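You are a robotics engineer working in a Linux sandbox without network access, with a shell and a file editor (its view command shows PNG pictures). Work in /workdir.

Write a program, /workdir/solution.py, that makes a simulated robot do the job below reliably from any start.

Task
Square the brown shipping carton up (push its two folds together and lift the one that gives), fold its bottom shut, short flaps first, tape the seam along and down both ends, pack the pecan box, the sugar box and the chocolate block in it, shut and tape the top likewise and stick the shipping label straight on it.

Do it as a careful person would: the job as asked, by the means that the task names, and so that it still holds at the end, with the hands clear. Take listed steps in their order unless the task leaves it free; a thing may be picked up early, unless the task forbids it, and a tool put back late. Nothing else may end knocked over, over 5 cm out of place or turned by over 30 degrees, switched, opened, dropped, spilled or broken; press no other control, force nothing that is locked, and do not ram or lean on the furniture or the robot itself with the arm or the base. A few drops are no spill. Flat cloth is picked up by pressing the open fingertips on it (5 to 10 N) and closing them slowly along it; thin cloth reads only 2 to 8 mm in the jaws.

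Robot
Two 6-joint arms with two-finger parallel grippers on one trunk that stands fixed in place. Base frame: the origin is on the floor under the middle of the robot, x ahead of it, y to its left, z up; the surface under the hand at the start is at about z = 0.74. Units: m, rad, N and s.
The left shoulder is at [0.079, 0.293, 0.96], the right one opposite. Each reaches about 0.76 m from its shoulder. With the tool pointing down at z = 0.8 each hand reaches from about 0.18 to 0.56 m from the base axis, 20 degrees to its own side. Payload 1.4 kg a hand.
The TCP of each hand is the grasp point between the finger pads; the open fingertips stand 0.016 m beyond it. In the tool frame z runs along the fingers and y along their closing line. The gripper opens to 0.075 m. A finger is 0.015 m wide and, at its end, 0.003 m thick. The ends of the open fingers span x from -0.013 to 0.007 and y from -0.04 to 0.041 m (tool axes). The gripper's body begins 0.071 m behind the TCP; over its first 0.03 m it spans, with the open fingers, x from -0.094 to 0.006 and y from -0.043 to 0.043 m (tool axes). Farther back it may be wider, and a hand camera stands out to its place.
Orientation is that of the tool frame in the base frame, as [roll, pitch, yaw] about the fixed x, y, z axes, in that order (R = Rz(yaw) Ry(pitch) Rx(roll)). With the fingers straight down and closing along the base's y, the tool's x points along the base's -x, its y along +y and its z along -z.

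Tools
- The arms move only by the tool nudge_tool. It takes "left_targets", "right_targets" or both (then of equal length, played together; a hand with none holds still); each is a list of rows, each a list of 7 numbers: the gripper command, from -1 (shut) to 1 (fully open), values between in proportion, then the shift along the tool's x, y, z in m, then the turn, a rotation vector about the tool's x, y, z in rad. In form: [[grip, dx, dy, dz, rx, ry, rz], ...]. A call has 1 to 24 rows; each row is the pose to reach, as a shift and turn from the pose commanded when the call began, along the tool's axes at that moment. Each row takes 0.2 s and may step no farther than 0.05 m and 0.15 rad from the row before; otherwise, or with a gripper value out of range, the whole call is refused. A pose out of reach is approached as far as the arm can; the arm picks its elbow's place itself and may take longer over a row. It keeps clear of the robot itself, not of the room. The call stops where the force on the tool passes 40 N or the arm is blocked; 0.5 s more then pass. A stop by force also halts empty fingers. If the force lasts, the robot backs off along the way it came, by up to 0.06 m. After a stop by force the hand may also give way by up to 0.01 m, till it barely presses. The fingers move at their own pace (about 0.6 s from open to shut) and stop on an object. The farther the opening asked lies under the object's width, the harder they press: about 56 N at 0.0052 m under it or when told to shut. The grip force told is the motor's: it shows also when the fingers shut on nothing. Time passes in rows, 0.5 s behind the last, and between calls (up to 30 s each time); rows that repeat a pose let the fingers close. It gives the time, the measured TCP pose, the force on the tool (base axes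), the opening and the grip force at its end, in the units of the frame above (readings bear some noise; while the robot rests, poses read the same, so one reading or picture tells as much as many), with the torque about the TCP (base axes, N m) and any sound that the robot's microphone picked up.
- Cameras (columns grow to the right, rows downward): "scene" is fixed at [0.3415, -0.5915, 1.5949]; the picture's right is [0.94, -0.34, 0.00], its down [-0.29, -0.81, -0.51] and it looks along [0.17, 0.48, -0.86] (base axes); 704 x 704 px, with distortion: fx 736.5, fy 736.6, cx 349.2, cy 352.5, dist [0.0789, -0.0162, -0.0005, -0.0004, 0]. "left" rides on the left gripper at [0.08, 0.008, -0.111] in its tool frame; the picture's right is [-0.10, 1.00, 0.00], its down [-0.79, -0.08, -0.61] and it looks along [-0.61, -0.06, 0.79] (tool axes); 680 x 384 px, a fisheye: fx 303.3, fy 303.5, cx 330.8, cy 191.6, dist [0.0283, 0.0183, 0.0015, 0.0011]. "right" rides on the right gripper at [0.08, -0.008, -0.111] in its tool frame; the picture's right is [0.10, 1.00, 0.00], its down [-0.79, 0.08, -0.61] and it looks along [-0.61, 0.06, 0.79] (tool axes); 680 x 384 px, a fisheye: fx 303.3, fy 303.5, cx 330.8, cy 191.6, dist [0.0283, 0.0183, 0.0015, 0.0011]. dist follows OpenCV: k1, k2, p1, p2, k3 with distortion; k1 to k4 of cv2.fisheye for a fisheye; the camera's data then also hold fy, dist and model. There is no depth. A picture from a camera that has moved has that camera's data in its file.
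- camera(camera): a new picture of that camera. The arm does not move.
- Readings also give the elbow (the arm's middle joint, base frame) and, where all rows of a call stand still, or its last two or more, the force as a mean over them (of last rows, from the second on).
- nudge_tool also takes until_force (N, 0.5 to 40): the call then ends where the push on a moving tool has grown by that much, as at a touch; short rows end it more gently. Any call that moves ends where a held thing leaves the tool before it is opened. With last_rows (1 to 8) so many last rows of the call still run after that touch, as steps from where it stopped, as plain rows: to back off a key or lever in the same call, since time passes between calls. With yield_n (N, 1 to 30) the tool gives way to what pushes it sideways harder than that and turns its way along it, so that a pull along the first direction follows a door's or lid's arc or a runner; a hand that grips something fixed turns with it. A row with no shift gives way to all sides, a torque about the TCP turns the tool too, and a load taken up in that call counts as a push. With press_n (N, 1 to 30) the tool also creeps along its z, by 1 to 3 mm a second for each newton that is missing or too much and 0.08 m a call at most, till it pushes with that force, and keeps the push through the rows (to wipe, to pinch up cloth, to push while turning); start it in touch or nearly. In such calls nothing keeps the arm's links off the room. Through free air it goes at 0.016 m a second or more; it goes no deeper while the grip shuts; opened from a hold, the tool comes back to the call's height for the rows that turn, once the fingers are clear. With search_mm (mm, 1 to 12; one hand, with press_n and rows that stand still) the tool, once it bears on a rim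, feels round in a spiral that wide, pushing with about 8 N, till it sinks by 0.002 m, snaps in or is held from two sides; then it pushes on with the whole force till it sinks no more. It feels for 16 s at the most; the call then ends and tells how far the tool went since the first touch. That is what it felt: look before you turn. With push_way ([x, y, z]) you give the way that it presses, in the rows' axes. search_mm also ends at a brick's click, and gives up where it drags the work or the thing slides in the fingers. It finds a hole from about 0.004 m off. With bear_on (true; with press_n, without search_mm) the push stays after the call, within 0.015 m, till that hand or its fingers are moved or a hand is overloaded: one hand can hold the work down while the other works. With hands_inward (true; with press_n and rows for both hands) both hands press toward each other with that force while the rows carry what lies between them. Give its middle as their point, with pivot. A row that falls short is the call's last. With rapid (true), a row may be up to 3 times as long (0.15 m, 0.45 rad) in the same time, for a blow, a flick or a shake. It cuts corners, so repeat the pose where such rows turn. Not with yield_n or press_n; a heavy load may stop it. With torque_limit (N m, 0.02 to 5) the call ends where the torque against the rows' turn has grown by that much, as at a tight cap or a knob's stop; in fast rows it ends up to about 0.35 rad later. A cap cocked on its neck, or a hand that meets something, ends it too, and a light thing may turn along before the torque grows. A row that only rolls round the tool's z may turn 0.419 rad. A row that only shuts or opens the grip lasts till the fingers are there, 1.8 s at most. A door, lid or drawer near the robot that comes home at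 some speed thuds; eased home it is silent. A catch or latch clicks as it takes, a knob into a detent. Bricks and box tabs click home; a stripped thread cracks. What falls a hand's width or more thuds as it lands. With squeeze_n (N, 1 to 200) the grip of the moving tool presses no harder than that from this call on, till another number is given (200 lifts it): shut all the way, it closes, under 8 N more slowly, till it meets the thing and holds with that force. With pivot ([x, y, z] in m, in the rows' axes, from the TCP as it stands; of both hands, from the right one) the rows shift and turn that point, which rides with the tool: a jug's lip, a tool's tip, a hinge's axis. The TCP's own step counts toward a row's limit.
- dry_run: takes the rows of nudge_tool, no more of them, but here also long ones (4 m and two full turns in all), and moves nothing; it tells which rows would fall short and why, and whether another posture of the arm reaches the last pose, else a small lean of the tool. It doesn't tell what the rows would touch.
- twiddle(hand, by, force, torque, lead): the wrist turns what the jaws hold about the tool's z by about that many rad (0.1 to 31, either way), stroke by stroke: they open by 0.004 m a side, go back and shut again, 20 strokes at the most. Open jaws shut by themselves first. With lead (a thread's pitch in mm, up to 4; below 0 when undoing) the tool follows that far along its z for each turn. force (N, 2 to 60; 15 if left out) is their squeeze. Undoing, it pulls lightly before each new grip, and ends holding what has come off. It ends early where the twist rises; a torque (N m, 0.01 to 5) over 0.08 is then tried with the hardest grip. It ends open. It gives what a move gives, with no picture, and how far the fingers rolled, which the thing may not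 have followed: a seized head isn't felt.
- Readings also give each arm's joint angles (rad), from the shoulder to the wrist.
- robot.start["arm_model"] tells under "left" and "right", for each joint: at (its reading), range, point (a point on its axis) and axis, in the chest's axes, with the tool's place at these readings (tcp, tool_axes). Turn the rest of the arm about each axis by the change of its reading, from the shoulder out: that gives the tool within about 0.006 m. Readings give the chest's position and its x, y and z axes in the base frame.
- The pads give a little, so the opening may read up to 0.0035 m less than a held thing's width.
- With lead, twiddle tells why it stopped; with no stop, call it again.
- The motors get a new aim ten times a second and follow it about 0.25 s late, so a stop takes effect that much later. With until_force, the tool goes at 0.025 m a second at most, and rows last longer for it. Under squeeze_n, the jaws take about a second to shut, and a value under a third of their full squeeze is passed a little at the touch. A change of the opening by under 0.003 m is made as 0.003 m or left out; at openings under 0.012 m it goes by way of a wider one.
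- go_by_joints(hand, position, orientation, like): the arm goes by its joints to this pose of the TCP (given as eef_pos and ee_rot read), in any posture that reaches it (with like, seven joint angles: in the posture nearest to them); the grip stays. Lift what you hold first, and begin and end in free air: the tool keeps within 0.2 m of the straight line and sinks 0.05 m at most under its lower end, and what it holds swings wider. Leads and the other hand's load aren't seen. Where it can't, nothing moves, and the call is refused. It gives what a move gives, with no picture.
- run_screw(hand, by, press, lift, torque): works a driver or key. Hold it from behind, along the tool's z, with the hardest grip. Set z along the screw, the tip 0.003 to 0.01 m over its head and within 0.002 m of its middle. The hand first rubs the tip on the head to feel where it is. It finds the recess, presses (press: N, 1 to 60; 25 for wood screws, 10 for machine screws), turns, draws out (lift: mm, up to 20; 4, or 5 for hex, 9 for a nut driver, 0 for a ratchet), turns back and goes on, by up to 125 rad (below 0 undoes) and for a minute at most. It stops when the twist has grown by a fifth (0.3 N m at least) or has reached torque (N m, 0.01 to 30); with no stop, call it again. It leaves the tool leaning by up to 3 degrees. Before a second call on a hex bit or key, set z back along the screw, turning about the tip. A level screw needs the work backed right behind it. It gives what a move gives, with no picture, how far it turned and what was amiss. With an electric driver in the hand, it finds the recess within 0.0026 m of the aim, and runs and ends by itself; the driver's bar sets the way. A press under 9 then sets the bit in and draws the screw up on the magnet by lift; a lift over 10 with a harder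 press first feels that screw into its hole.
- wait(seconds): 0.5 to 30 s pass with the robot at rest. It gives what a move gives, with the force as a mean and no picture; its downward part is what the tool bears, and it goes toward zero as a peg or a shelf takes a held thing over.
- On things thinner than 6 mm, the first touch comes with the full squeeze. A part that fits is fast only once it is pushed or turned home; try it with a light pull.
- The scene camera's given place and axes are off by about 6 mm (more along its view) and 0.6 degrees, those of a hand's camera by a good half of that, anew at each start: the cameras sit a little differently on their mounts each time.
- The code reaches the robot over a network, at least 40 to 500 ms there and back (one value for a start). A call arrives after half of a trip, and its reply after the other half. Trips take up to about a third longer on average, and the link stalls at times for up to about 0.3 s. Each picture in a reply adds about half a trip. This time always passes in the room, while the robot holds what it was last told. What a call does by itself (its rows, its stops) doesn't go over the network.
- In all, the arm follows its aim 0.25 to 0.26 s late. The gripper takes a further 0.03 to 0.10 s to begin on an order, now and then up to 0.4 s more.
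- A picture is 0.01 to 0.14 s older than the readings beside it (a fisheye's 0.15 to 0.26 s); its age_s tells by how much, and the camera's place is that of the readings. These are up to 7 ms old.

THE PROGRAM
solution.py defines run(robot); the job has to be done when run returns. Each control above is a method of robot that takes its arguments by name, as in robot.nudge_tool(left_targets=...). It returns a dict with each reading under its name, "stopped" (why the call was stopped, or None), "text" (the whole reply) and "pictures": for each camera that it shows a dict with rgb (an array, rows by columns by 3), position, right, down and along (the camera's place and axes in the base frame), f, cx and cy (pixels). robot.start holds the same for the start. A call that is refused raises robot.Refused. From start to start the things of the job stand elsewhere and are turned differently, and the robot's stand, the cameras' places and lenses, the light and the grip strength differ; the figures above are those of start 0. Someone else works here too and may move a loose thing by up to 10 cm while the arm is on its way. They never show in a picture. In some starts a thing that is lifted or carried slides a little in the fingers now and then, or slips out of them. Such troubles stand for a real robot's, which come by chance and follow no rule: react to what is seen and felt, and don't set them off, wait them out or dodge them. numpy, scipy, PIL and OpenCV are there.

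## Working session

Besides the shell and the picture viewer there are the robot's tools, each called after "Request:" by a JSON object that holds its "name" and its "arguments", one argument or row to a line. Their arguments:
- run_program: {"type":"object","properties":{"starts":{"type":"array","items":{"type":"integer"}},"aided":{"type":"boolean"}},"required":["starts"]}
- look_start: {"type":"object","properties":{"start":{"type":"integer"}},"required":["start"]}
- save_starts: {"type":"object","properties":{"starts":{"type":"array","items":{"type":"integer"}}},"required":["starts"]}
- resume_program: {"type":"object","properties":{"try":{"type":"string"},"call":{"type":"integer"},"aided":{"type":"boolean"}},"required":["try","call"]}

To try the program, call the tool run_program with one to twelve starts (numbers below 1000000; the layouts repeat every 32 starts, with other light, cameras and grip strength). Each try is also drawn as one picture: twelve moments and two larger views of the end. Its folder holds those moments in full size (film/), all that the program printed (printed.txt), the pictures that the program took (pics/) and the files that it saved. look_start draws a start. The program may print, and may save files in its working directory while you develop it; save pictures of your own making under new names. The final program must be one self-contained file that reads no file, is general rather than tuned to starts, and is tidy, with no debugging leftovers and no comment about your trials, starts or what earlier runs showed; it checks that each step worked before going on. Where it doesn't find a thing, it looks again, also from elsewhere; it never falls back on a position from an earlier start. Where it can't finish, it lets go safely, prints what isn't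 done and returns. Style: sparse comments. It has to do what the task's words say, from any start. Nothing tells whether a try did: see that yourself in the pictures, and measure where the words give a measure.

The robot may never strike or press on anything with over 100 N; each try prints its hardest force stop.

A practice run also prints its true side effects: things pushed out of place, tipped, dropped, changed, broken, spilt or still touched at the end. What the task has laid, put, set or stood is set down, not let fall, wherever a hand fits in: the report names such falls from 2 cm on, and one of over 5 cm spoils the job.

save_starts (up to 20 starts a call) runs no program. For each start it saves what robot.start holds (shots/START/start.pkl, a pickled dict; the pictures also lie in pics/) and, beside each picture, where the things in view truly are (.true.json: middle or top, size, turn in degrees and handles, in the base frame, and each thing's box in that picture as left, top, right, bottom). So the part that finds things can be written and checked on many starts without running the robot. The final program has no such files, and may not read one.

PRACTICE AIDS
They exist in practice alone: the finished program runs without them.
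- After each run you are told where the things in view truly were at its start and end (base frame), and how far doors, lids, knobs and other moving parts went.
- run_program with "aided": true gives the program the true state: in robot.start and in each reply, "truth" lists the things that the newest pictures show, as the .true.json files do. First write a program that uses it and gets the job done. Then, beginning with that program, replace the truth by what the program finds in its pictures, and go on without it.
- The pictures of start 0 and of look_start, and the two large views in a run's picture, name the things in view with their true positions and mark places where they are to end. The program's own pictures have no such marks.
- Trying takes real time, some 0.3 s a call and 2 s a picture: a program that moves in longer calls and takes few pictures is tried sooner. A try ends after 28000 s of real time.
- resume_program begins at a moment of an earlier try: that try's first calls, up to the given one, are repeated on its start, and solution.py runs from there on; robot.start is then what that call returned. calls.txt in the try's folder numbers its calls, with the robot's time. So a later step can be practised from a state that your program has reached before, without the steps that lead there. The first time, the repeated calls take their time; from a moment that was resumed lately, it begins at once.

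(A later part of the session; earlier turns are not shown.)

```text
start 9: the program ran to its end; ended at 278 s after 178 calls; force stops 0; side effects: none; picture: runs/090_start9/film.png
truly, at the start (base frame, m): brown shipping carton middle [0.425, 0.0, 0.742], turned -90.0 degrees; pecan box middle [0.367, 0.239, 0.762], turned -77.0 degrees; brown shipping carton inside top [0.375, 0.0, 0.823], turned -90.0 degrees; sugar box middle [0.315, -0.35, 0.762], turned -92.0 degrees; chocolate block middle [0.267, 0.226, 0.753], turned 104.0 degrees; shipping label middle [0.518, 0.21, 0.815], turned -90.0 degrees; brown shipping carton front bottom flap middle [0.329, 0.0, 0.742], turned to 0.0 degrees (shut 90.0, open 0.0); brown shipping carton left bottom flap middle [0.333, 0.03, 0.748], turned to 0.0 degrees (shut 90.0, open 0.0); brown shipping carton back bottom flap middle [0.329, -0.16, 0.751], turned to 0.0 degrees (shut 90.0, open 0.0); brown shipping carton left wall middle [0.425, 0.03, 0.748], turned to 2.0 degrees (shut 90.0, open 0.0); brown shipping carton back wall middle [0.425, -0.16, 0.751], turned to 178.0 degrees (shut 90.0, open 0.0); brown shipping carton left top flap middle [0.517, 0.03, 0.748], turned to 0.0 degrees (shut 90.0, open 0.0); brown shipping carton front top flap middle [0.521, 0.0, 0.742], turned to 0.0 degrees (shut 90.0, open 0.0); brown shipping carton back top flap middle [0.521, -0.16, 0.751], turned to 0.0 degrees (shut 90.0, open 0.0); label feeder middle [0.544, 0.21, 0.777], turned -90.0 degrees
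truly, at the end (base frame, m): brown shipping carton middle [0.385, 0.021, 0.742], turned -71.0 degrees; pecan box middle [0.367, 0.239, 0.762], turned -77.0 degrees; brown shipping carton inside top [0.338, 0.005, 0.823], turned -71.0 degrees; sugar box middle [0.315, -0.35, 0.762], turned -92.0 degrees; chocolate block middle [0.267, 0.226, 0.753], turned 104.0 degrees; shipping label middle [0.518, 0.21, 0.815], turned -90.0 degrees; brown shipping carton back bottom flap middle [0.344, -0.159, 0.771], turned to 0.0 degrees (shut 90.0, open 0.0); brown shipping carton right bottom flap middle [0.358, -0.188, 0.755], turned to -0.0 degrees (shut 90.0, open 0.0); brown shipping carton left bottom flap middle [0.287, 0.021, 0.758], turned to 0.0 degrees (shut 90.0, open 0.0); brown shipping carton back wall middle [0.435, -0.128, 0.771], turned to 170.7 degrees (shut 90.0, open 0.0); brown shipping carton front bottom flap middle [0.293, -0.01, 0.742], turned to 0.1 degrees (shut 90.0, open 0.0); brown shipping carton left wall middle [0.375, 0.051, 0.758], turned to 9.3 degrees (shut 90.0, open 0.0); brown shipping carton back top flap middle [0.527, -0.097, 0.771], turned to 0.0 degrees (shut 90.0, open 0.0); brown shipping carton left top flap middle [0.462, 0.081, 0.758], turned to 0.0 degrees (shut 90.0, open 0.0); brown shipping carton front top flap middle [0.476, 0.052, 0.742], turned to 0.1 degrees (shut 90.0, open 0.0)
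truly, parts that move: brown shipping carton front bottom flap turns from 90 (shut) to 0 (open) degrees: 0 at the start, 0 to 0.1 on the way, 0.1 at the end; brown shipping carton left bottom flap turns from 90 (shut) to 0 (open) degrees: 0 at the start, 0 to 0 on the way, 0 at the end; brown shipping carton back bottom flap turns from 90 (shut) to 0 (open) degrees: 0 at the start, 0 to 0 on the way, 0 at the end; brown shipping carton left wall turns from 90 (shut) to 0 (open) degrees: 2 at the start, 2 to 36.2 on the way, 9.3 at the end; brown shipping carton back wall turns from 90 (shut) to 0 (open) degrees: 178 at the start, 143.8 to 178 on the way, 170.7 at the end; brown shipping carton left top flap turns from 90 (shut) to 0 (open) degrees: 0 at the start, 0 to 0 on the way, 0 at the end; brown shipping carton front top flap turns from 90 (shut) to 0 (open) degrees: 0 at the start, 0 to 0.1 on the way, 0.1 at the end; brown shipping carton back top flap turns from 90 (shut) to 0 (open) degrees: 0 at the start, 0 to 0 on the way, 0 at the end
lat carton is not to be seen
#171 work:1982 square:1209 drag_flat:1164 find:924
Not done: square the carton up; stand it bottom up; fold the bottom's short flaps; shut and tape the bottom; turn the carton over; pack the pecan box; pack the sugar box; pack the chocolate block; fold the top's short flaps; shut and tape the top; stick the label on; put the tape gun back
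                                                                                                                                                                                                                                                                                                                                                                                                                                                                                                                                                                                                                                                                                                                                                                                                                                                                                                                                                                                                                                                                                                                                                                                                                                                                                                                                                                                                                                                                                                                                                                                                                                                                                                                                                                                         
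[0]
[1]
FAIL handling: stopped in row 6 (left hand): the arm was blocked (hand on something outside); the commanded pose is now the measured one
FAIL square the carton up: the carton is not square
FAIL square the carton up: the flat carton is not to be seen
FAIL square the carton up: the flat carton is not to be seen
FAIL square the carton up: the flat carton is not to be seen
calls 178 time 278 real 493

start 10: the program ran to its end; ended at 223 s after 178 calls; force stops 0; side effects: none; picture: runs/090_start10/film.png
truly, at the start (base frame, m): brown shipping carton middle [0.402, 0.057, 0.742], turned -82.0 degrees; pecan box middle [0.449, 0.386, 0.762], turned -100.0 degrees; brown shipping carton inside top [0.353, 0.049, 0.823], turned -82.0 degrees; sugar box middle [0.401, -0.325, 0.762], turned -86.0 degrees; chocolate block middle [0.408, 0.248, 0.753], turned 94.0 degrees; shipping label middle [0.607, 0.24, 0.815], turned -110.0 degrees; brown shipping carton back bottom flap middle [0.33, -0.116, 0.751], turned to 0.0 degrees (shut 90.0, open 0.0); brown shipping carton front bottom flap middle [0.306, 0.043, 0.742], turned to 0.0 degrees (shut 90.0, open 0.0); brown shipping carton left bottom flap middle [0.306, 0.073, 0.748], turned to 0.0 degrees (shut 90.0, open 0.0); brown shipping carton right bottom flap middle [0.338, -0.145, 0.745], turned to -0.0 degrees (shut 90.0, open 0.0); brown shipping carton back wall middle [0.425, -0.102, 0.751], turned to 178.0 degrees (shut 90.0, open 0.0); brown shipping carton left wall middle [0.397, 0.086, 0.748], turned to 2.0 degrees (shut 90.0, open 0.0); brown shipping carton right wall middle [0.429, -0.132, 0.745], turned to 2.0 degrees (shut 90.0, open 0.0); brown shipping carton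 left top flap middle [0.489, 0.1, 0.748], turned to 0.0 degrees (shut 90.0, open 0.0); brown shipping carton back top flap middle [0.52, -0.088, 0.751], turned to 0.0 degrees (shut 90.0, open 0.0); brown shipping carton front top flap middle [0.497, 0.071, 0.742], turned to 0.0 degrees (shut 90.0, open 0.0)
truly, at the end (base frame, m): brown shipping carton middle [0.42, 0.05, 0.742], turned -86.0 degrees; pecan box middle [0.449, 0.386, 0.762], turned -100.0 degrees; brown shipping carton inside top [0.37, 0.046, 0.823], turned -86.0 degrees; sugar box middle [0.401, -0.325, 0.762], turned -86.0 degrees; chocolate block middle [0.408, 0.248, 0.753], turned 94.0 degrees; shipping label middle [0.607, 0.24, 0.815], turned -110.0 degrees; brown shipping carton back bottom flap middle [0.335, -0.114, 0.772], turned to 0.0 degrees (shut 90.0, open 0.0); brown shipping carton right bottom flap middle [0.341, -0.145, 0.755], turned to -0.0 degrees (shut 90.0, open 0.0); brown shipping carton back wall middle [0.431, -0.108, 0.772], turned to 170.4 degrees (shut 90.0, open 0.0); brown shipping carton right wall middle [0.433, -0.139, 0.755], turned to 9.6 degrees (shut 90.0, open 0.0); brown shipping carton left bottom flap middle [0.325, 0.075, 0.759], turned to 0.0 degrees (shut 90.0, open 0.0); brown shipping carton front bottom flap middle [0.324, 0.043, 0.742], turned to 0.1 degrees (shut 90.0, open 0.0); brown shipping carton back top flap middle [0.527, -0.101, 0.772], turned to 0.0 degrees (shut 90.0, open 0.0); brown shipping carton left wall middle [0.417, 0.081, 0.759], turned to 9.6 degrees (shut 90.0, open 0.0); brown shipping carton right top flap middle [0.525, -0.133, 0.755], turned to -0.0 degrees (shut 90.0, open 0.0); brown shipping carton left top flap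 middle [0.51, 0.088, 0.759], turned to 0.0 degrees (shut 90.0, open 0.0)
truly, parts that move: brown shipping carton back bottom flap turns from 90 (shut) to 0 (open) degrees: 0 at the start, 0 to 0 on the way, 0 at the end; brown shipping carton front bottom flap turns from 90 (shut) to 0 (open) degrees: 0 at the start, 0 to 0.1 on the way, 0.1 at the end; brown shipping carton left bottom flap turns from 90 (shut) to 0 (open) degrees: 0 at the start, 0 to 0 on the way, 0 at the end; brown shipping carton right bottom flap turns from 90 (shut) to 0 (open) degrees: -0 at the start, -0 to -0 on the way, -0 at the end; brown shipping carton back wall turns from 90 (shut) to 0 (open) degrees: 178 at the start, 142.5 to 178 on the way, 170.4 at the end; brown shipping carton left wall turns from 90 (shut) to 0 (open) degrees: 2 at the start, 2 to 37.5 on the way, 9.6 at the end; brown shipping carton right wall turns from 90 (shut) to 0 (open) degrees: 2 at the start, 2 to 37.5 on the way, 9.6 at the end; brown shipping carton left top flap turns from 90 (shut) to 0 (open) degrees: 0 at the start, 0 to 0 on the way, 0 at the end
lat carton is not to be seen
#171 work:1982 square:1209 drag_flat:1164 find:924
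Not done: square the carton up; stand it bottom up; fold the bottom's short flaps; shut and tape the bottom; turn the carton over; pack the pecan box; pack the sugar box; pack the chocolate block; fold the top's short flaps; shut and tape the top; stick the label on; put the tape gun back
                                                                                                                                                                                                                                                                                                                                                                                                                                                                                                                                                                                                                                                                                                                                                                                                                                                                                                                                                                                                                                                                                                                                                                                                                                                                                                                                                                                                                                                                                                                                                                                                                                                                                                                                                                                         
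[0]
[1]
FAIL handling: stopped in row 5 (left hand): the arm was blocked (hand on something outside); the commanded pose is now the measured one
FAIL square the carton up: the carton is not square
FAIL square the carton up: the flat carton is not to be seen
FAIL square the carton up: the flat carton is not to be seen
FAIL square the carton up: the flat carton is not to be seen
calls 178 time 223 real 423

start 11: the program ran to its end; ended at 243 s after 198 calls; force stops 0; side effects: none; picture: runs/090_start11/film.png
truly, at the start (base frame, m): brown shipping carton middle [0.482, 0.103, 0.742], turned -66.0 degrees; pecan box middle [0.505, 0.355, 0.762], turned -88.0 degrees; brown shipping carton inside top [0.437, 0.083, 0.823], turned -66.0 degrees; sugar box middle [0.373, -0.268, 0.762], turned -101.0 degrees; chocolate block middle [0.41, 0.292, 0.753], turned -95.0 degrees; shipping label middle [0.617, 0.354, 0.815], turned -61.0 degrees; brown shipping carton front bottom flap middle [0.395, 0.063, 0.742], turned to 0.0 degrees (shut 90.0, open 0.0); brown shipping carton left bottom flap middle [0.386, 0.092, 0.748], turned to 0.0 degrees (shut 90.0, open 0.0); brown shipping carton back bottom flap middle [0.461, -0.082, 0.751], turned to 0.0 degrees (shut 90.0, open 0.0); brown shipping carton right bottom flap middle [0.477, -0.108, 0.745], turned to -0.0 degrees (shut 90.0, open 0.0); brown shipping carton left wall middle [0.47, 0.13, 0.748], turned to 2.0 degrees (shut 90.0, open 0.0); brown shipping carton back wall middle [0.548, -0.042, 0.751], turned to 178.0 degrees (shut 90.0, open 0.0); brown shipping carton right wall middle [0.561, -0.07, 0.745], turned to 2.0 degrees (shut 90.0, open 0.0); brown shipping carton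 left top flap middle [0.554, 0.169, 0.748], turned to 0.0 degrees (shut 90.0, open 0.0); brown shipping carton front top flap middle [0.57, 0.143, 0.742], turned to 0.0 degrees (shut 90.0, open 0.0); brown shipping carton back top flap middle [0.636, -0.003, 0.751], turned to 0.0 degrees (shut 90.0, open 0.0)
truly, at the end (base frame, m): pecan box middle [0.505, 0.355, 0.762], turned -88.0 degrees; brown shipping carton inside top [0.402, -0.071, 0.823], turned -106.0 degrees; sugar box middle [0.361, -0.292, 0.762], turned -104.0 degrees; chocolate block middle [0.41, 0.292, 0.753], turned -95.0 degrees; shipping label middle [0.617, 0.354, 0.815], turned -61.0 degrees; brown shipping carton back bottom flap middle [0.327, -0.166, 0.86], turned to 0.0 degrees (shut 90.0, open 0.0); brown shipping carton back wall middle [0.419, -0.192, 0.86], turned to 134.3 degrees (shut 90.0, open 0.0); brown shipping carton right bottom flap middle [0.315, -0.22, 0.8], turned to -0.0 degrees (shut 90.0, open 0.0); brown shipping carton left bottom flap middle [0.376, -0.006, 0.802], turned to 0.0 degrees (shut 90.0, open 0.0); brown shipping carton right wall middle [0.404, -0.246, 0.8], turned to 45.7 degrees (shut 90.0, open 0.0); brown shipping carton back top flap middle [0.512, -0.219, 0.86], turned to 0.0 degrees (shut 90.0, open 0.0); brown shipping carton right top flap middle [0.493, -0.271, 0.8], turned to -0.0 degrees (shut 90.0, open 0.0); brown shipping carton left wall middle [0.465, -0.032, 0.802], turned to 45.7 degrees (shut 90.0, open 0.0); brown shipping carton front bottom flap middle [0.357, -0.059, 0.742], turned to 0.2 degrees (shut 90.0, open 0.0); brown shipping carton left top flap middle [0.554, -0.057, 0.802], turned to 0.0 degrees (shut 90.0, open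 0.0)
truly, parts that move: brown shipping carton front bottom flap turns from 90 (shut) to 0 (open) degrees: 0 at the start, 0 to 0.2 on the way, 0.2 at the end; brown shipping carton left bottom flap turns from 90 (shut) to 0 (open) degrees: 0 at the start, 0 to 0 on the way, 0 at the end; brown shipping carton back bottom flap turns from 90 (shut) to 0 (open) degrees: 0 at the start, 0 to 0 on the way, 0 at the end; brown shipping carton right bottom flap turns from 90 (shut) to 0 (open) degrees: -0 at the start, -0 to -0 on the way, -0 at the end; brown shipping carton left wall turns from 90 (shut) to 0 (open) degrees: 2 at the start, 2 to 108.7 on the way, 45.7 at the end; brown shipping carton back wall turns from 90 (shut) to 0 (open) degrees: 178 at the start, 71.3 to 178 on the way, 134.3 at the end; brown shipping carton right wall turns from 90 (shut) to 0 (open) degrees: 2 at the start, 2 to 108.7 on the way, 45.7 at the end; brown shipping carton left top flap turns from 90 (shut) to 0 (open) degrees: 0 at the start, 0 to 0 on the way, 0 at the end
th45 
square the carton up: the carton is not square
#191 work:1982 square:1233
Not done: square the carton up; stand it bottom up; fold the bottom's short flaps; shut and tape the bottom; turn the carton over; pack the pecan box; pack the sugar box; pack the chocolate block; fold the top's short flaps; shut and tape the top; stick the label on; put the tape gun back
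                                                                                                                                                                                                                                                                                                                                                                                                                                                                                                                                                                                                                                                                                                                                                                                                                                                                                                                                                                                                                                                                                                                                                                                                                                                                                                                                                                                                                                                                                                                                                                                                                                                                                                                                                         
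[0]
[1]
FAIL handling: a fingertip has slid off its fold
FAIL square the carton up: the carton is not square
FAIL handling: a fingertip has slid off its fold
FAIL square the carton up: the carton is not square
FAIL handling: a fingertip has slid off its fold
FAIL square the carton up: the carton is not square
FAIL handling: a fingertip has slid off its fold
FAIL square the carton up: the carton is not square
calls 198 time 243 real 469
```

```bash
cd /workdir && ls runs | tail -20 && wc -l src/*.py && cat src/f_fold.py
```

```text
087_start12
087_start13
087_start3
087_start9
088_start1
088_start10
088_start2
088_start9
089_start10
089_start2
089_start3
089_start9
090_start0
090_start1
090_start10
090_start11
090_start2
090_start3
090_start8
090_start9
  217 src/a_kin.py
  276 src/b_see.py
  136 src/c_things.py
  214 src/d_body.py
  168 src/e_look.py
  369 src/f_fold.py
  330 src/g_tape.py
  135 src/h_pack.py
  108 src/i_label.py
   42 src/x_job.py
 1995 total
# ---------------------------------------------------------------- folding

FLAT_PLACE, TUCK_PLACE, SEAM_PLACE, ROLL_PLACE = vec(0.42, 0.02, 0), vec(0.41, -0.04, 10), vec(0.45, 0, 68), vec(0.47, 0, 76)
RING = np.array([vec(0.14 * cos(a), 0.14 * sin(a), z) for a in range(0, 360, 10) for z in (TABLE + 0.01, FEEDER_TOP)])
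PAD, ASTRIDE, PRISING = vec(0.007, 0, 0.016), 0.045, 0.016
SQUEEZE = (22, 19), (30, 18), (38, 16), (46, 15), (55, 13), (65, 11.5), (75, 10), (85, 9), (95, 8.5)


def between(a, b, n):
    return np.linspace(a, b, n)


def near(place, reach, step, turns=(0,)):
    """Places round this one."""
    ticks = np.arange(-reach, reach + 1e-6, step)
    return [place + shift for shift in itertools.product(ticks, ticks, turns)]


def shifted(place, left):
    return place + Rz(place[2]) @ Y * left


def fingertip(h, place, point, tilt, force=(0, 0, 0), pitch=20, at=TIP):
    """A fingertip at a point given about the flat carton's middle."""
    G = Rz(place[2])
    return touch(h, vec(*place[:2], TABLE) + G @ point, G @ Rx(-SIDE[h] * tilt) @ Ry(-pitch) @ DOWN, G @ force, at)


def pressing(h, start, place, down, ahead=np.zeros(3), up=0.0):
    """A fingertip on this hand's half of the flat carton, at a spot that was well clear of the trunk at the start."""
    out = np.clip(0.32 - start[0] + SIDE[h] * 0.11 * sin(start[2]), 0.01, 0.08)
    return fingertip(h, place, vec(out, SIDE[h] * 0.11, 0.011 + up), 10, Rz(-place[2]) @ ahead - down * Z)


def folds(angle, shift=True):
    """Where the left fold is to be, and with it the right one, once the walls have opened by this angle."""
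    left = vec(0, 0.19 - WIDTH * (1 - cos(min(angle, 90))) * ramp(angle, 10, 30) * shift, CARD)
    return left, left + vec(0, -LENGTH - WIDTH * cos(angle), WIDTH * sin(angle))


def prise(h, place, angle, force=0.0, down=0.0, off=0.0, up=0.0):
    """A fingertip's edge in the crease of each fold. The left one stands on the table as a stop;
    the right one gets its height from the other finger of its hand, which rests on the table."""
    (A, C), edge = folds(angle, False), PAD - SIDE[h] * (0.003 + (h == 'right') * PRISING / 2) * Y
    push = force * unit(A - C)
    if h == 'left':
        return fingertip(h, place, A + (up - 0.003) * Z, 25, vec(0, min(0, 4 - push[1]), -8 * (up == 0)), 14, edge)
    return fingertip(h, place, C + vec(0, -off, up - 0.002), 25, push - down * Z, 12, edge)


def squeeze(h, place, angle, force=0.0, off=0.0, up=0.0):
    """Once the walls have parted, shut fingers lie against the folds."""
    (A, C), late = folds(angle), ramp(angle, 20, 35)
    push = force * unit(A - C)
    if h == 'left':
        return fingertip(h, place, A + vec(0, 0.008 - 0.004 * late + off, up - 0.0055 + 0.008 * late), np.interp(angle, [20, 55, 105], [7, 15, 57]),
                         vec(0, -push[1], -min(force, 2) * (1 - late) - 0.7 * push[2] * late))
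    return fingertip(h, place, C + vec(0, -0.004 * ramp(angle, 20, 90) - off, up - 0.012), np.interp(angle, [20, 90], [7, -15]), push)


def overbend(place, angle, force):
    slant = np.interp(angle, [105, 135], [22, 5])
    return fingertip('right', place, folds(angle)[1] - vec(0, 0.006, 0.006), -20, force * vec(0, sin(slant), -cos(slant)))


def pinch(k, name, angle, along, lean, roll):
    """The jaws across a flap; lean turns the fingers in the flap's plane."""
    hinge, d, n = k.flap(name, angle)
    side = k.v if name in SIDE else k.u
    z = side * sin(lean) - d * cos(lean)
    return hinge + 0.057 * d + along * side, frame(z, cross(roll * n, z))


def poke(k, h, angle, force=0.0, off=0.0):
    """Shut fingers on this hand's short flap."""
    hinge, d, n = k.flap(h, angle)
    R = k.R @ Ry(-15) @ Rx(-SIDE[h] * np.interp(angle, [30, 100], [35, 22])) @ DOWN
    return touch(h, hinge + 0.055 * d + (0.004 + off) * n - 0.02 * k.v, R, -force * n)


def tuck(k, h, angle, force=0.0, off=0.0):
    """Likewise, but turned to reach down into the carton."""
    hinge, d, n = k.flap(h, angle)
    s, Q, lean = SIDE[h], k.R @ Ry(-8), np.interp(angle, [50, 135], [38, 25])
    z = Q @ vec(0, -s * sin(lean), -cos(lean))
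    return touch(h, hinge + 0.043 * d + (0.002 + off) * n + 0.01 * k.v, frame(z, cross(s * Q @ X, z)), -force * n, PAD)


def shove(k, h, angle, r, force=0.0, off=0.0, side=0.0, u=0.065, tilt=None):
    """Shut fingers on this hand's long flap, r from its hinge, with the seam running toward the robot."""
    s = SIDE[h]
    hinge, d, n = k.flap('far' if h == 'left' else 'near', angle)
    R = k.R @ Rz(-90) @ Rx(-s * (tilt or np.interp(angle, [30, 90], [45, 30]))) @ Ry(-20) @ DOWN
    return touch(h, hinge + r * d + (0.004 + off) * n + u * k.u, R, -force * n - s * side * k.v)


def astride(k, force=0.0, off=0.0, up=0.0):
    """The left fingers on both sides of their long flap: one backs it, the other holds the near short flap down."""
    point = k.at(WIDTH / 2 + CARD + off, 0.075 + 1.6 * max(0, up - 0.015), up - 0.008)
    return touch('left', point, k.R @ Rz(-90) @ Rx(-5) @ Ry(-53) @ DOWN, -force * k.v - 2 * (up == 0) * Z, TIP + ASTRIDE / 2 * Y)


def span(k, v, u, force, z=0.002):
    """The left hand's fingertips on the shut flaps; its jaws open across the seam."""
    return touch('left', k.at(v, u, z), k.R @ Rz(-90) @ Ry(-35) @ DOWN, -force * Z, PAD)


def clasp(h, place, angle, clear=0.0, force=0.0, off=0.0):
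    """Level fingers on a long wall: the left tip is a pivot, and the open right jaws roll the carton about it."""
    k = carton(place, Rx(angle), SHUT, OPEN)
    slant, lean = (14, 31) if h == 'left' else (angle + 48, np.interp(angle, [0, 30, 90], [11, 7, 4]))
    n, T = SIDE[h] * k.v, Rz(place[2] - 90) @ Ry(slant)
    z = T[:, 0] * sin(lean) - n * cos(lean)
    point = k.c + clear * Z + (WIDTH / 2 + CARD + 0.002 + off) * n + 0.035 * k.u + 0.01 * k.R[:, 2]
    return touch(h, point, frame(z, cross(-T[:, 2], z)), 0.5 * (clear > 0) * Z - force * n)


class Folder(Looker):
    """Handles the carton."""

    def both(self, pose, *steps, **options):
        """Moves both hands through pose(hand, *step)."""
        self.move({h: [pose(h, *step) for step in steps] for h in SIDE}, **options)

    def gap(self, P, place, *but):
        """How far points about a place stay from the things on the table."""
        return distance(self.boxes('table', *but), P @ Rz(place[2]).T + vec(*place[:2], 0)).min()

    def carton_spot(self, place):
        """The place nearest to this one with room for the carton to turn."""
        return choose(near(place, 0.06, 0.01), lambda p: norm((p - place) * (1.5, 1, 0)) / 8,
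                      lambda p: self.gap(RING, p, 'carton', 'flat carton'), 0.015)

    def flat_spot(self, now):
        """Where to square the carton: near the usual place, with room for it and for both hands."""
        P = lattice(KINDS['flat carton'].solid, 0.02)

        def worth(place):
            gaps = [self.gap(P, p, 'flat carton') for p in between(place, now, 5)]
            if gaps[0] < 0 and place is not now:
                return -1
            stop = shifted(place, 0.014)
            hands = min(self.ease(h, [pressing(h, now, place, 8), *(prise(h, stop, 2, 0, 0, 0.03, up) for up in (0.001, 0.05)), prise(h, stop, 10, 26),
                                      *(squeeze(h, stop, *step) for step in ((12, 0, 0.01), (60, 12), (95, 9)))],
                                  ('table', 'flat carton'), 0) for h in SIDE)
            return min(hands, 0.007 + gaps[0], 0.012 + min(gaps))

        return choose([now, *near(FLAT_PLACE, 0.1, 0.02, (0, -10, 10, -20, 20))],
                      lambda p: 0.04 * norm((p - FLAT_PLACE) * (1.5, 1, 0.004)) - 0.001 * (p is now), worth, 0.012)

    def drag_flat(self):
        """Slides the flat carton under two fingertips to where it can be squared."""
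        place = self.find('flat carton', SIDE)
        for _ in range(4):
            goal = self.flat_spot(place)
            self.say('flat', place, '->', goal)  # DEV
            if norm((goal - place) * (1, 1, 0.002)) < 0.012:
                break
            for h in SIDE:
                self.travel(h, pressing(h, place, place, 0, up=0.05), 0)
            if self.still_there('flat carton', 'scene', *SIDE):
                way = {h: pressing(h, place, goal, 0)[0] - pressing(h, place, place, 0)[0] for h in SIDE}
                self.both(pressing, (place, place, 0), (place, place, 8))
                self.move({h: [pressing(h, place, p, 8, 3 * unit(way[h])) for p in between(place, goal, 5)] for h in SIDE}, step=0.012)
                self.move({h: [self.pose(h), back(self.pose(h), 0.05)] for h in SIDE})
            place = self.find('flat carton', SIDE)
        return place

    def push_folds(self, pose, place, *steps, **options):
        """Takes both hands through (angle, force) steps; gives how much farther apart they are than the folds would be."""
        self.both(pose, *((place, *step) for step in steps), **options)
        spare = norm(self.tip('left') - self.tip('right')) - norm(np.subtract(*folds(steps[-1][0])))
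        self.peek('push %s spare %d' % (steps[-1], spare * 1e3))  # DEV
        if spare < -0.04:
            raise Trouble('a fingertip has slid off its fold')
        return spare

    def part_walls(self, place):
        """Pushes the flat carton's folds together and lifts the right one."""
        self.approach(*((h, prise(h, place, 2, 0, 0, 0.03, 0.05), opening) for h, opening in (('left', 0), ('right', PRISING))))
        self.both(prise, (place, 2, 0, 0, 0.03, 0.018))
        self.both(prise, (place, 2, 0, 5, 0.03), step=0.005)
        self.push_folds(prise, place, (2, 0, 3, 0.03), (2, 2, 3), (2, 8, 3), step=0.003)
        shut = self.push_folds(prise, place, (7, 14), (8, 22))
        spare = self.push_folds(prise, place, (9, 27), (12, 27), (22, 22), (33, 18))
        self.both(prise, (place, 20, 12), (place, 12, 5), (place, 12, 0, 0, 0.02))
        if spare > shut + 0.008:
            raise Trouble('the folds do not give')
        self.jaws('right', 0)

    def square(self):
        angle = 90 + self.carton.skew if self.carton else 0
        if angle < 15:
            if self.carton:
                self.note('flat carton', self.carton.place)
                del self.world['carton']
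            self.carton, angle = None, 2
            place = self.drag_flat()
            del self.world['flat carton']
            self.expect(carton(place, LYING, OPEN, OPEN)._replace(skew=-88.0).put(place))
        place = shifted(self.carton.place, 0.014 * (angle < 15) + LENGTH / 2 + WIDTH / 2 * cos(angle) - folds(angle)[0][1])
        outcomes = [self.carton._replace(skew=skew).put(shifted(place, aside)) for skew, aside in ((0, -0.07), (-25, -0.06), (-50, -0.03), (-80, 0))]
        with self.handling(*outcomes, skew=12):
            if angle < 15:
                self.part_walls(place)
                angle = 12
            else:
                self.approach(*((h, squeeze(h, place, angle, 0, 0.02, 0.06), 0) for h in SIDE))
                self.both(squeeze, (place, angle, 0, 0.02, 0.018))
            self.both(squeeze, (place, angle, 0, 0.012), (place, angle, 3), (place, angle, 10), step=0.008)
            for step in SQUEEZE:
                if step[0] > angle and self.push_folds(squeeze, place, step) > 0.035:
                    raise Trouble('the folds do not give')
            self.go('right', overbend(place, 105, 10))
            self.withdraw('left', 0.1)
            self.go('right', *(overbend(place, a, 10) for a in (115, 125, 137)))
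            self.wait(15)
            self.peek('over')  # DEV
            self.go('right', *(overbend(place, a, force) for a, force in ((110, 5), (90, 0), (75, -1), (60, -2))))
            self.withdraw('right')
        if abs(self.carton.skew) > 14:
            raise Trouble('the carton is not square')

    def lug(self, h, poses):
        """Pinches a flap at the first pose, and takes the carton through the others."""
        self.approach((h, back(poses[0], 0.055), 0.05))
        self.go(h, poses[0])
        self.jaws(h, 0, squeeze_n=200)
        if not 0.001 < self.width(h) < 0.008:
            raise Trouble('no flap came between the fingers')
        self.go(h, *poses[1:])
        self.peek('lugged')  # DEV
        self.withdraw(h, 0.06, 0.05)

    def best_grasp(self, options):
        """Of (handicap, hand, poses) the hand and the poses that suit the arm best."""
        ranked = sorted(options, key=lambda o: o[0] - min(0.35, margin(o[1], [back(o[2][0], 0.055), *o[2], back(o[2][-1], 0.03)])))
        for _, h, poses in ranked[:12]:
            if self.ease(h, [back(poses[0], 0.055), *poses], ('carton', 'table'), 0.03) > 0.004:
                return h, poses
        return ranked[0][1:]

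    def swivel(self, place):
        """Drags the standing carton by a long flap to a place, unless it is there."""
        for _ in range(4):
            k = self.carton
            if norm((k.place - place) * (1, 1, 0.003)) < 0.025:
                return
            way = [k.put(p) for p in between(k.place, place, 5)]
            with self.handling(way[-1], k):
                self.lug(*self.best_grasp(
                    (0.005 * abs(flex) + abs(along) + 0.001 * abs(lean), h, [pinch(s, name, flex, along, lean, roll) for s in way])
                    for h, name, along, lean, flex, roll in itertools.product(
                        SIDE, ('near', 'far'), (-0.05, 0, 0.05), (-40, -20, 0, 20, 40), (0, -12), (1, -1))))

    def stand_up(self):
        """Lifts the lying carton by its uppermost bottom flap, and sets it down on its top flaps."""
        k = self.carton._replace(skew=0.0)
        goal = self.carton_spot(TUCK_PLACE)

        def way(s, lean, swing, dip, flex):
            places = [k.place + (goal - k.place) * vec(t, t, 0) + ramp(t, 0.3, 1) * (s * swing - k.place[2]) * Z for t in between(0, 1, 8)]
            steps = [(k.put(p, Ry(84 * t - 84), 0.018), -7) for p, t in zip(places, between(0, 1, 8))]
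            steps += [(k.put(places[-1], STANDING, -0.002), 0), (k.put(goal, STANDING), flex)]
            first = pinch(k, 'far', 0, 0, -s * lean, s)[0], pinch(k, 'far', -dip, 0, -s * lean, s)[1]
            return [first, *(pinch(c, 'far', angle, 0, -s * lean, s) for c, angle in steps)]

        options = [(0.002 * abs(lean - 35) + 0.002 * abs(s * swing - goal[2]) + 0.004 * (dip + flex), h, way(s, lean, swing, dip, flex))
                   for (h, s), lean, swing, dip, flex in itertools.product(SIDE.items(), (30, 40, 50), (10, 20, 30), (15, 25), (0, 8))]
        with self.handling(k.put(goal, STANDING), k, skew=6):
            self.lug(*self.best_grasp(options))
        if self.carton.R[2, 2] < 0.5:
            raise Trouble('the carton still lies on its side')

    def poke_flaps(self):
        k = self.carton
        with self.handling(k._replace(upper=(50, 50, 0, 0), skew=0.0), k, flaps=(15, 15, 3, 3)):
            self.approach(*((h, poke(k, h, 0, off=0.03), 0) for h in SIDE))
            self.both(partial(poke, k), (5, 1), (10, 2), (20, 3), (35, 4), (65, 4), (95, 4), step=0.012)
            self.wait(3)
            self.peek('poked')  # DEV
            self.both(partial(poke, k), (70,), (45, 0, 0.01), (20, 0, 0.04))

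    def tuck_flaps(self):
        k, angles = self.carton, dict.fromkeys(SIDE, 138)
        with self.handling(k._replace(upper=TUCKED), k, flaps=(10, 10, 3, 3)):
            self.approach(*((h, tuck(k, h, 45, off=0.035), 0) for h in SIDE))
            self.both(partial(tuck, k), (50,), (90, 4), (115, 5), (138, 6), step=0.012)
            for _ in range(3):
                for h in SIDE:
                    hinge, d, n = k.flap(h, 150)
                    tip = self.tip(h, PAD) - hinge
                    angles[h] = min(165, angles[h] + 0.8 * deg(np.arctan2(tip @ n - 0.002, tip @ d)))
                self.move({h: [tuck(k, h, angles[h], 6)] for h in SIDE}, step=0.008)
            self.wait(15)
            self.peek('tucked %d %d' % tuple(angles.values()))  # DEV
            self.both(partial(tuck, k), (110,), (80,), (50, 0, 0.03))

    def fold_short(self):
        """Folds both short flaps in, so far that they stay level once they have sprung back."""
        self.swivel(self.carton_spot(TUCK_PLACE))
        if min(self.carton.upper[:2]) < 35:
            self.poke_flaps()
        if min(self.carton.upper[:2]) > 20:
            self.tuck_flaps()
        if min(self.carton.upper[:2]) < 65:
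            raise Trouble('a short flap has not stayed down')

    def fold_long(self):
        """Folds the long flaps down one by one, each against the other hand, and lets them spring half open."""
        k, angles = self.carton, vec(0, 10, 22, 35, 50, 70, 90)
        levers = np.interp(angles, [35, 70], [0.052, 0.06])
        forces = np.minimum(0.024 * angles, 0.5) / levers + 4 * (angles == 90)
        across = forces * cos(angles)

        def fold(h, counter):
            self.move({h: [shove(k, h, *step) for step in zip(angles, levers, forces)], OTHER[h]: counter}, step=0.01)
            self.peek('down')  # DEV
            if max((self.tip(h) - k.at(SIDE[h] * 0.03, 0, 0)) @ way for way in (SIDE[h] * k.v, Z)) > 0.02:
                raise Trouble('a long flap does not go down')

        with self.handling(*(k._replace(upper=upper) for upper in (AJAR, (90, 90, 55, 0), TUCKED)), flaps=(1, 1, 10, 10)):
            self.approach(('left', astride(k, off=0.02, up=0.05), ASTRIDE))
            self.go('left', astride(k, off=0.02, up=0.025), astride(k, off=0.01))
            self.travel('right', shove(k, 'right', 0, 0.052, off=0.03), 0)
            fold('right', [astride(k, force) for force in across])
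            self.go('left', astride(k, off=0.02), astride(k, off=0.02, up=0.05))
            self.expect(k._replace(upper=(90, 90, 90, 0)))
            self.travel('left', shove(k, 'left', 0, 0.052, off=0.03), 0)
            fold('left', [shove(k, 'right', 90, 0.06, 10 + 0.8 * force, side=0.7 * force) for force in across])
            self.wait(12)
            self.both(partial(shove, k), (70, 0.06), (45, 0.06, 0, 0.015))
        if min(self.carton.upper[2:]) < 40:
            raise Trouble('a long flap is not folded')

    def roll_on_end(self):
        """Lifts the carton between both hands, and rolls it forward by a quarter turn."""
        k, force = self.carton, 7
        goal = self.carton_spot(ROLL_PLACE)
        with self.handling(carton(goal - vec(0.02, 0, 0), ON_END, OPEN, SHUT), k.put(goal)):
            self.approach(*((h, clasp(h, k.place, 0, off=0.03), opening) for h, opening in (('left', 0), ('right', 0.068))))
            self.both(clasp, (k.place, 0), (k.place, 0, 0, force), (goal, 0, 0.008, force), step=0.01, turn=0.06)
            self.both(clasp, *((goal, angle, 0.012, force) for angle in between(7.5, 90, 12)), step=0.012, turn=0.07)
            self.peek('rolled')  # DEV
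            self.both(clasp, (goal, 90, -0.004, force), (goal, 90, -0.002), (goal, 90, 0, 0, 0.03), step=0.008)

    def roll_upright(self):
        """Lifts the carton by its uppermost top flap, so that it swings upright."""
        k = self.carton
        goal = self.carton_spot(TUCK_PLACE)

        def way(lean):
            steps = [(k.put(k.place + (goal - k.place) * vec(t, t, ramp(t, 0.3, 1)), Rx(90 * t - 90), 0.015), 18 * t) for t in between(0, 1, 7)]
            steps += [(k.put(goal, STANDING), 8), (k.put(goal, STANDING, -0.001), 0)]
            return [pinch(k, 'right', 0, 0, lean, -1),
                    *(loaded('right', *pinch(s, 'right', a, 0, lean, -1), (s.c, 1.2 * Z)) for s, a in steps)]

        with self.handling(k.put(goal, STANDING), k):
            self.lug(*self.best_grasp([(0.004 * abs(lean - 22), 'right', way(lean)) for lean in (12, 22, 32)]))

    def turn_over(self):
        if self.carton.lower == OPEN:
            self.roll_on_end()
        if self.carton.lower == SHUT and self.carton.R[2, 2] < 0.5:
            self.roll_upright()
        if self.carton.lower == OPEN or self.carton.R[2, 2] < 0.5:
            raise Trouble('the carton is not upright')
```

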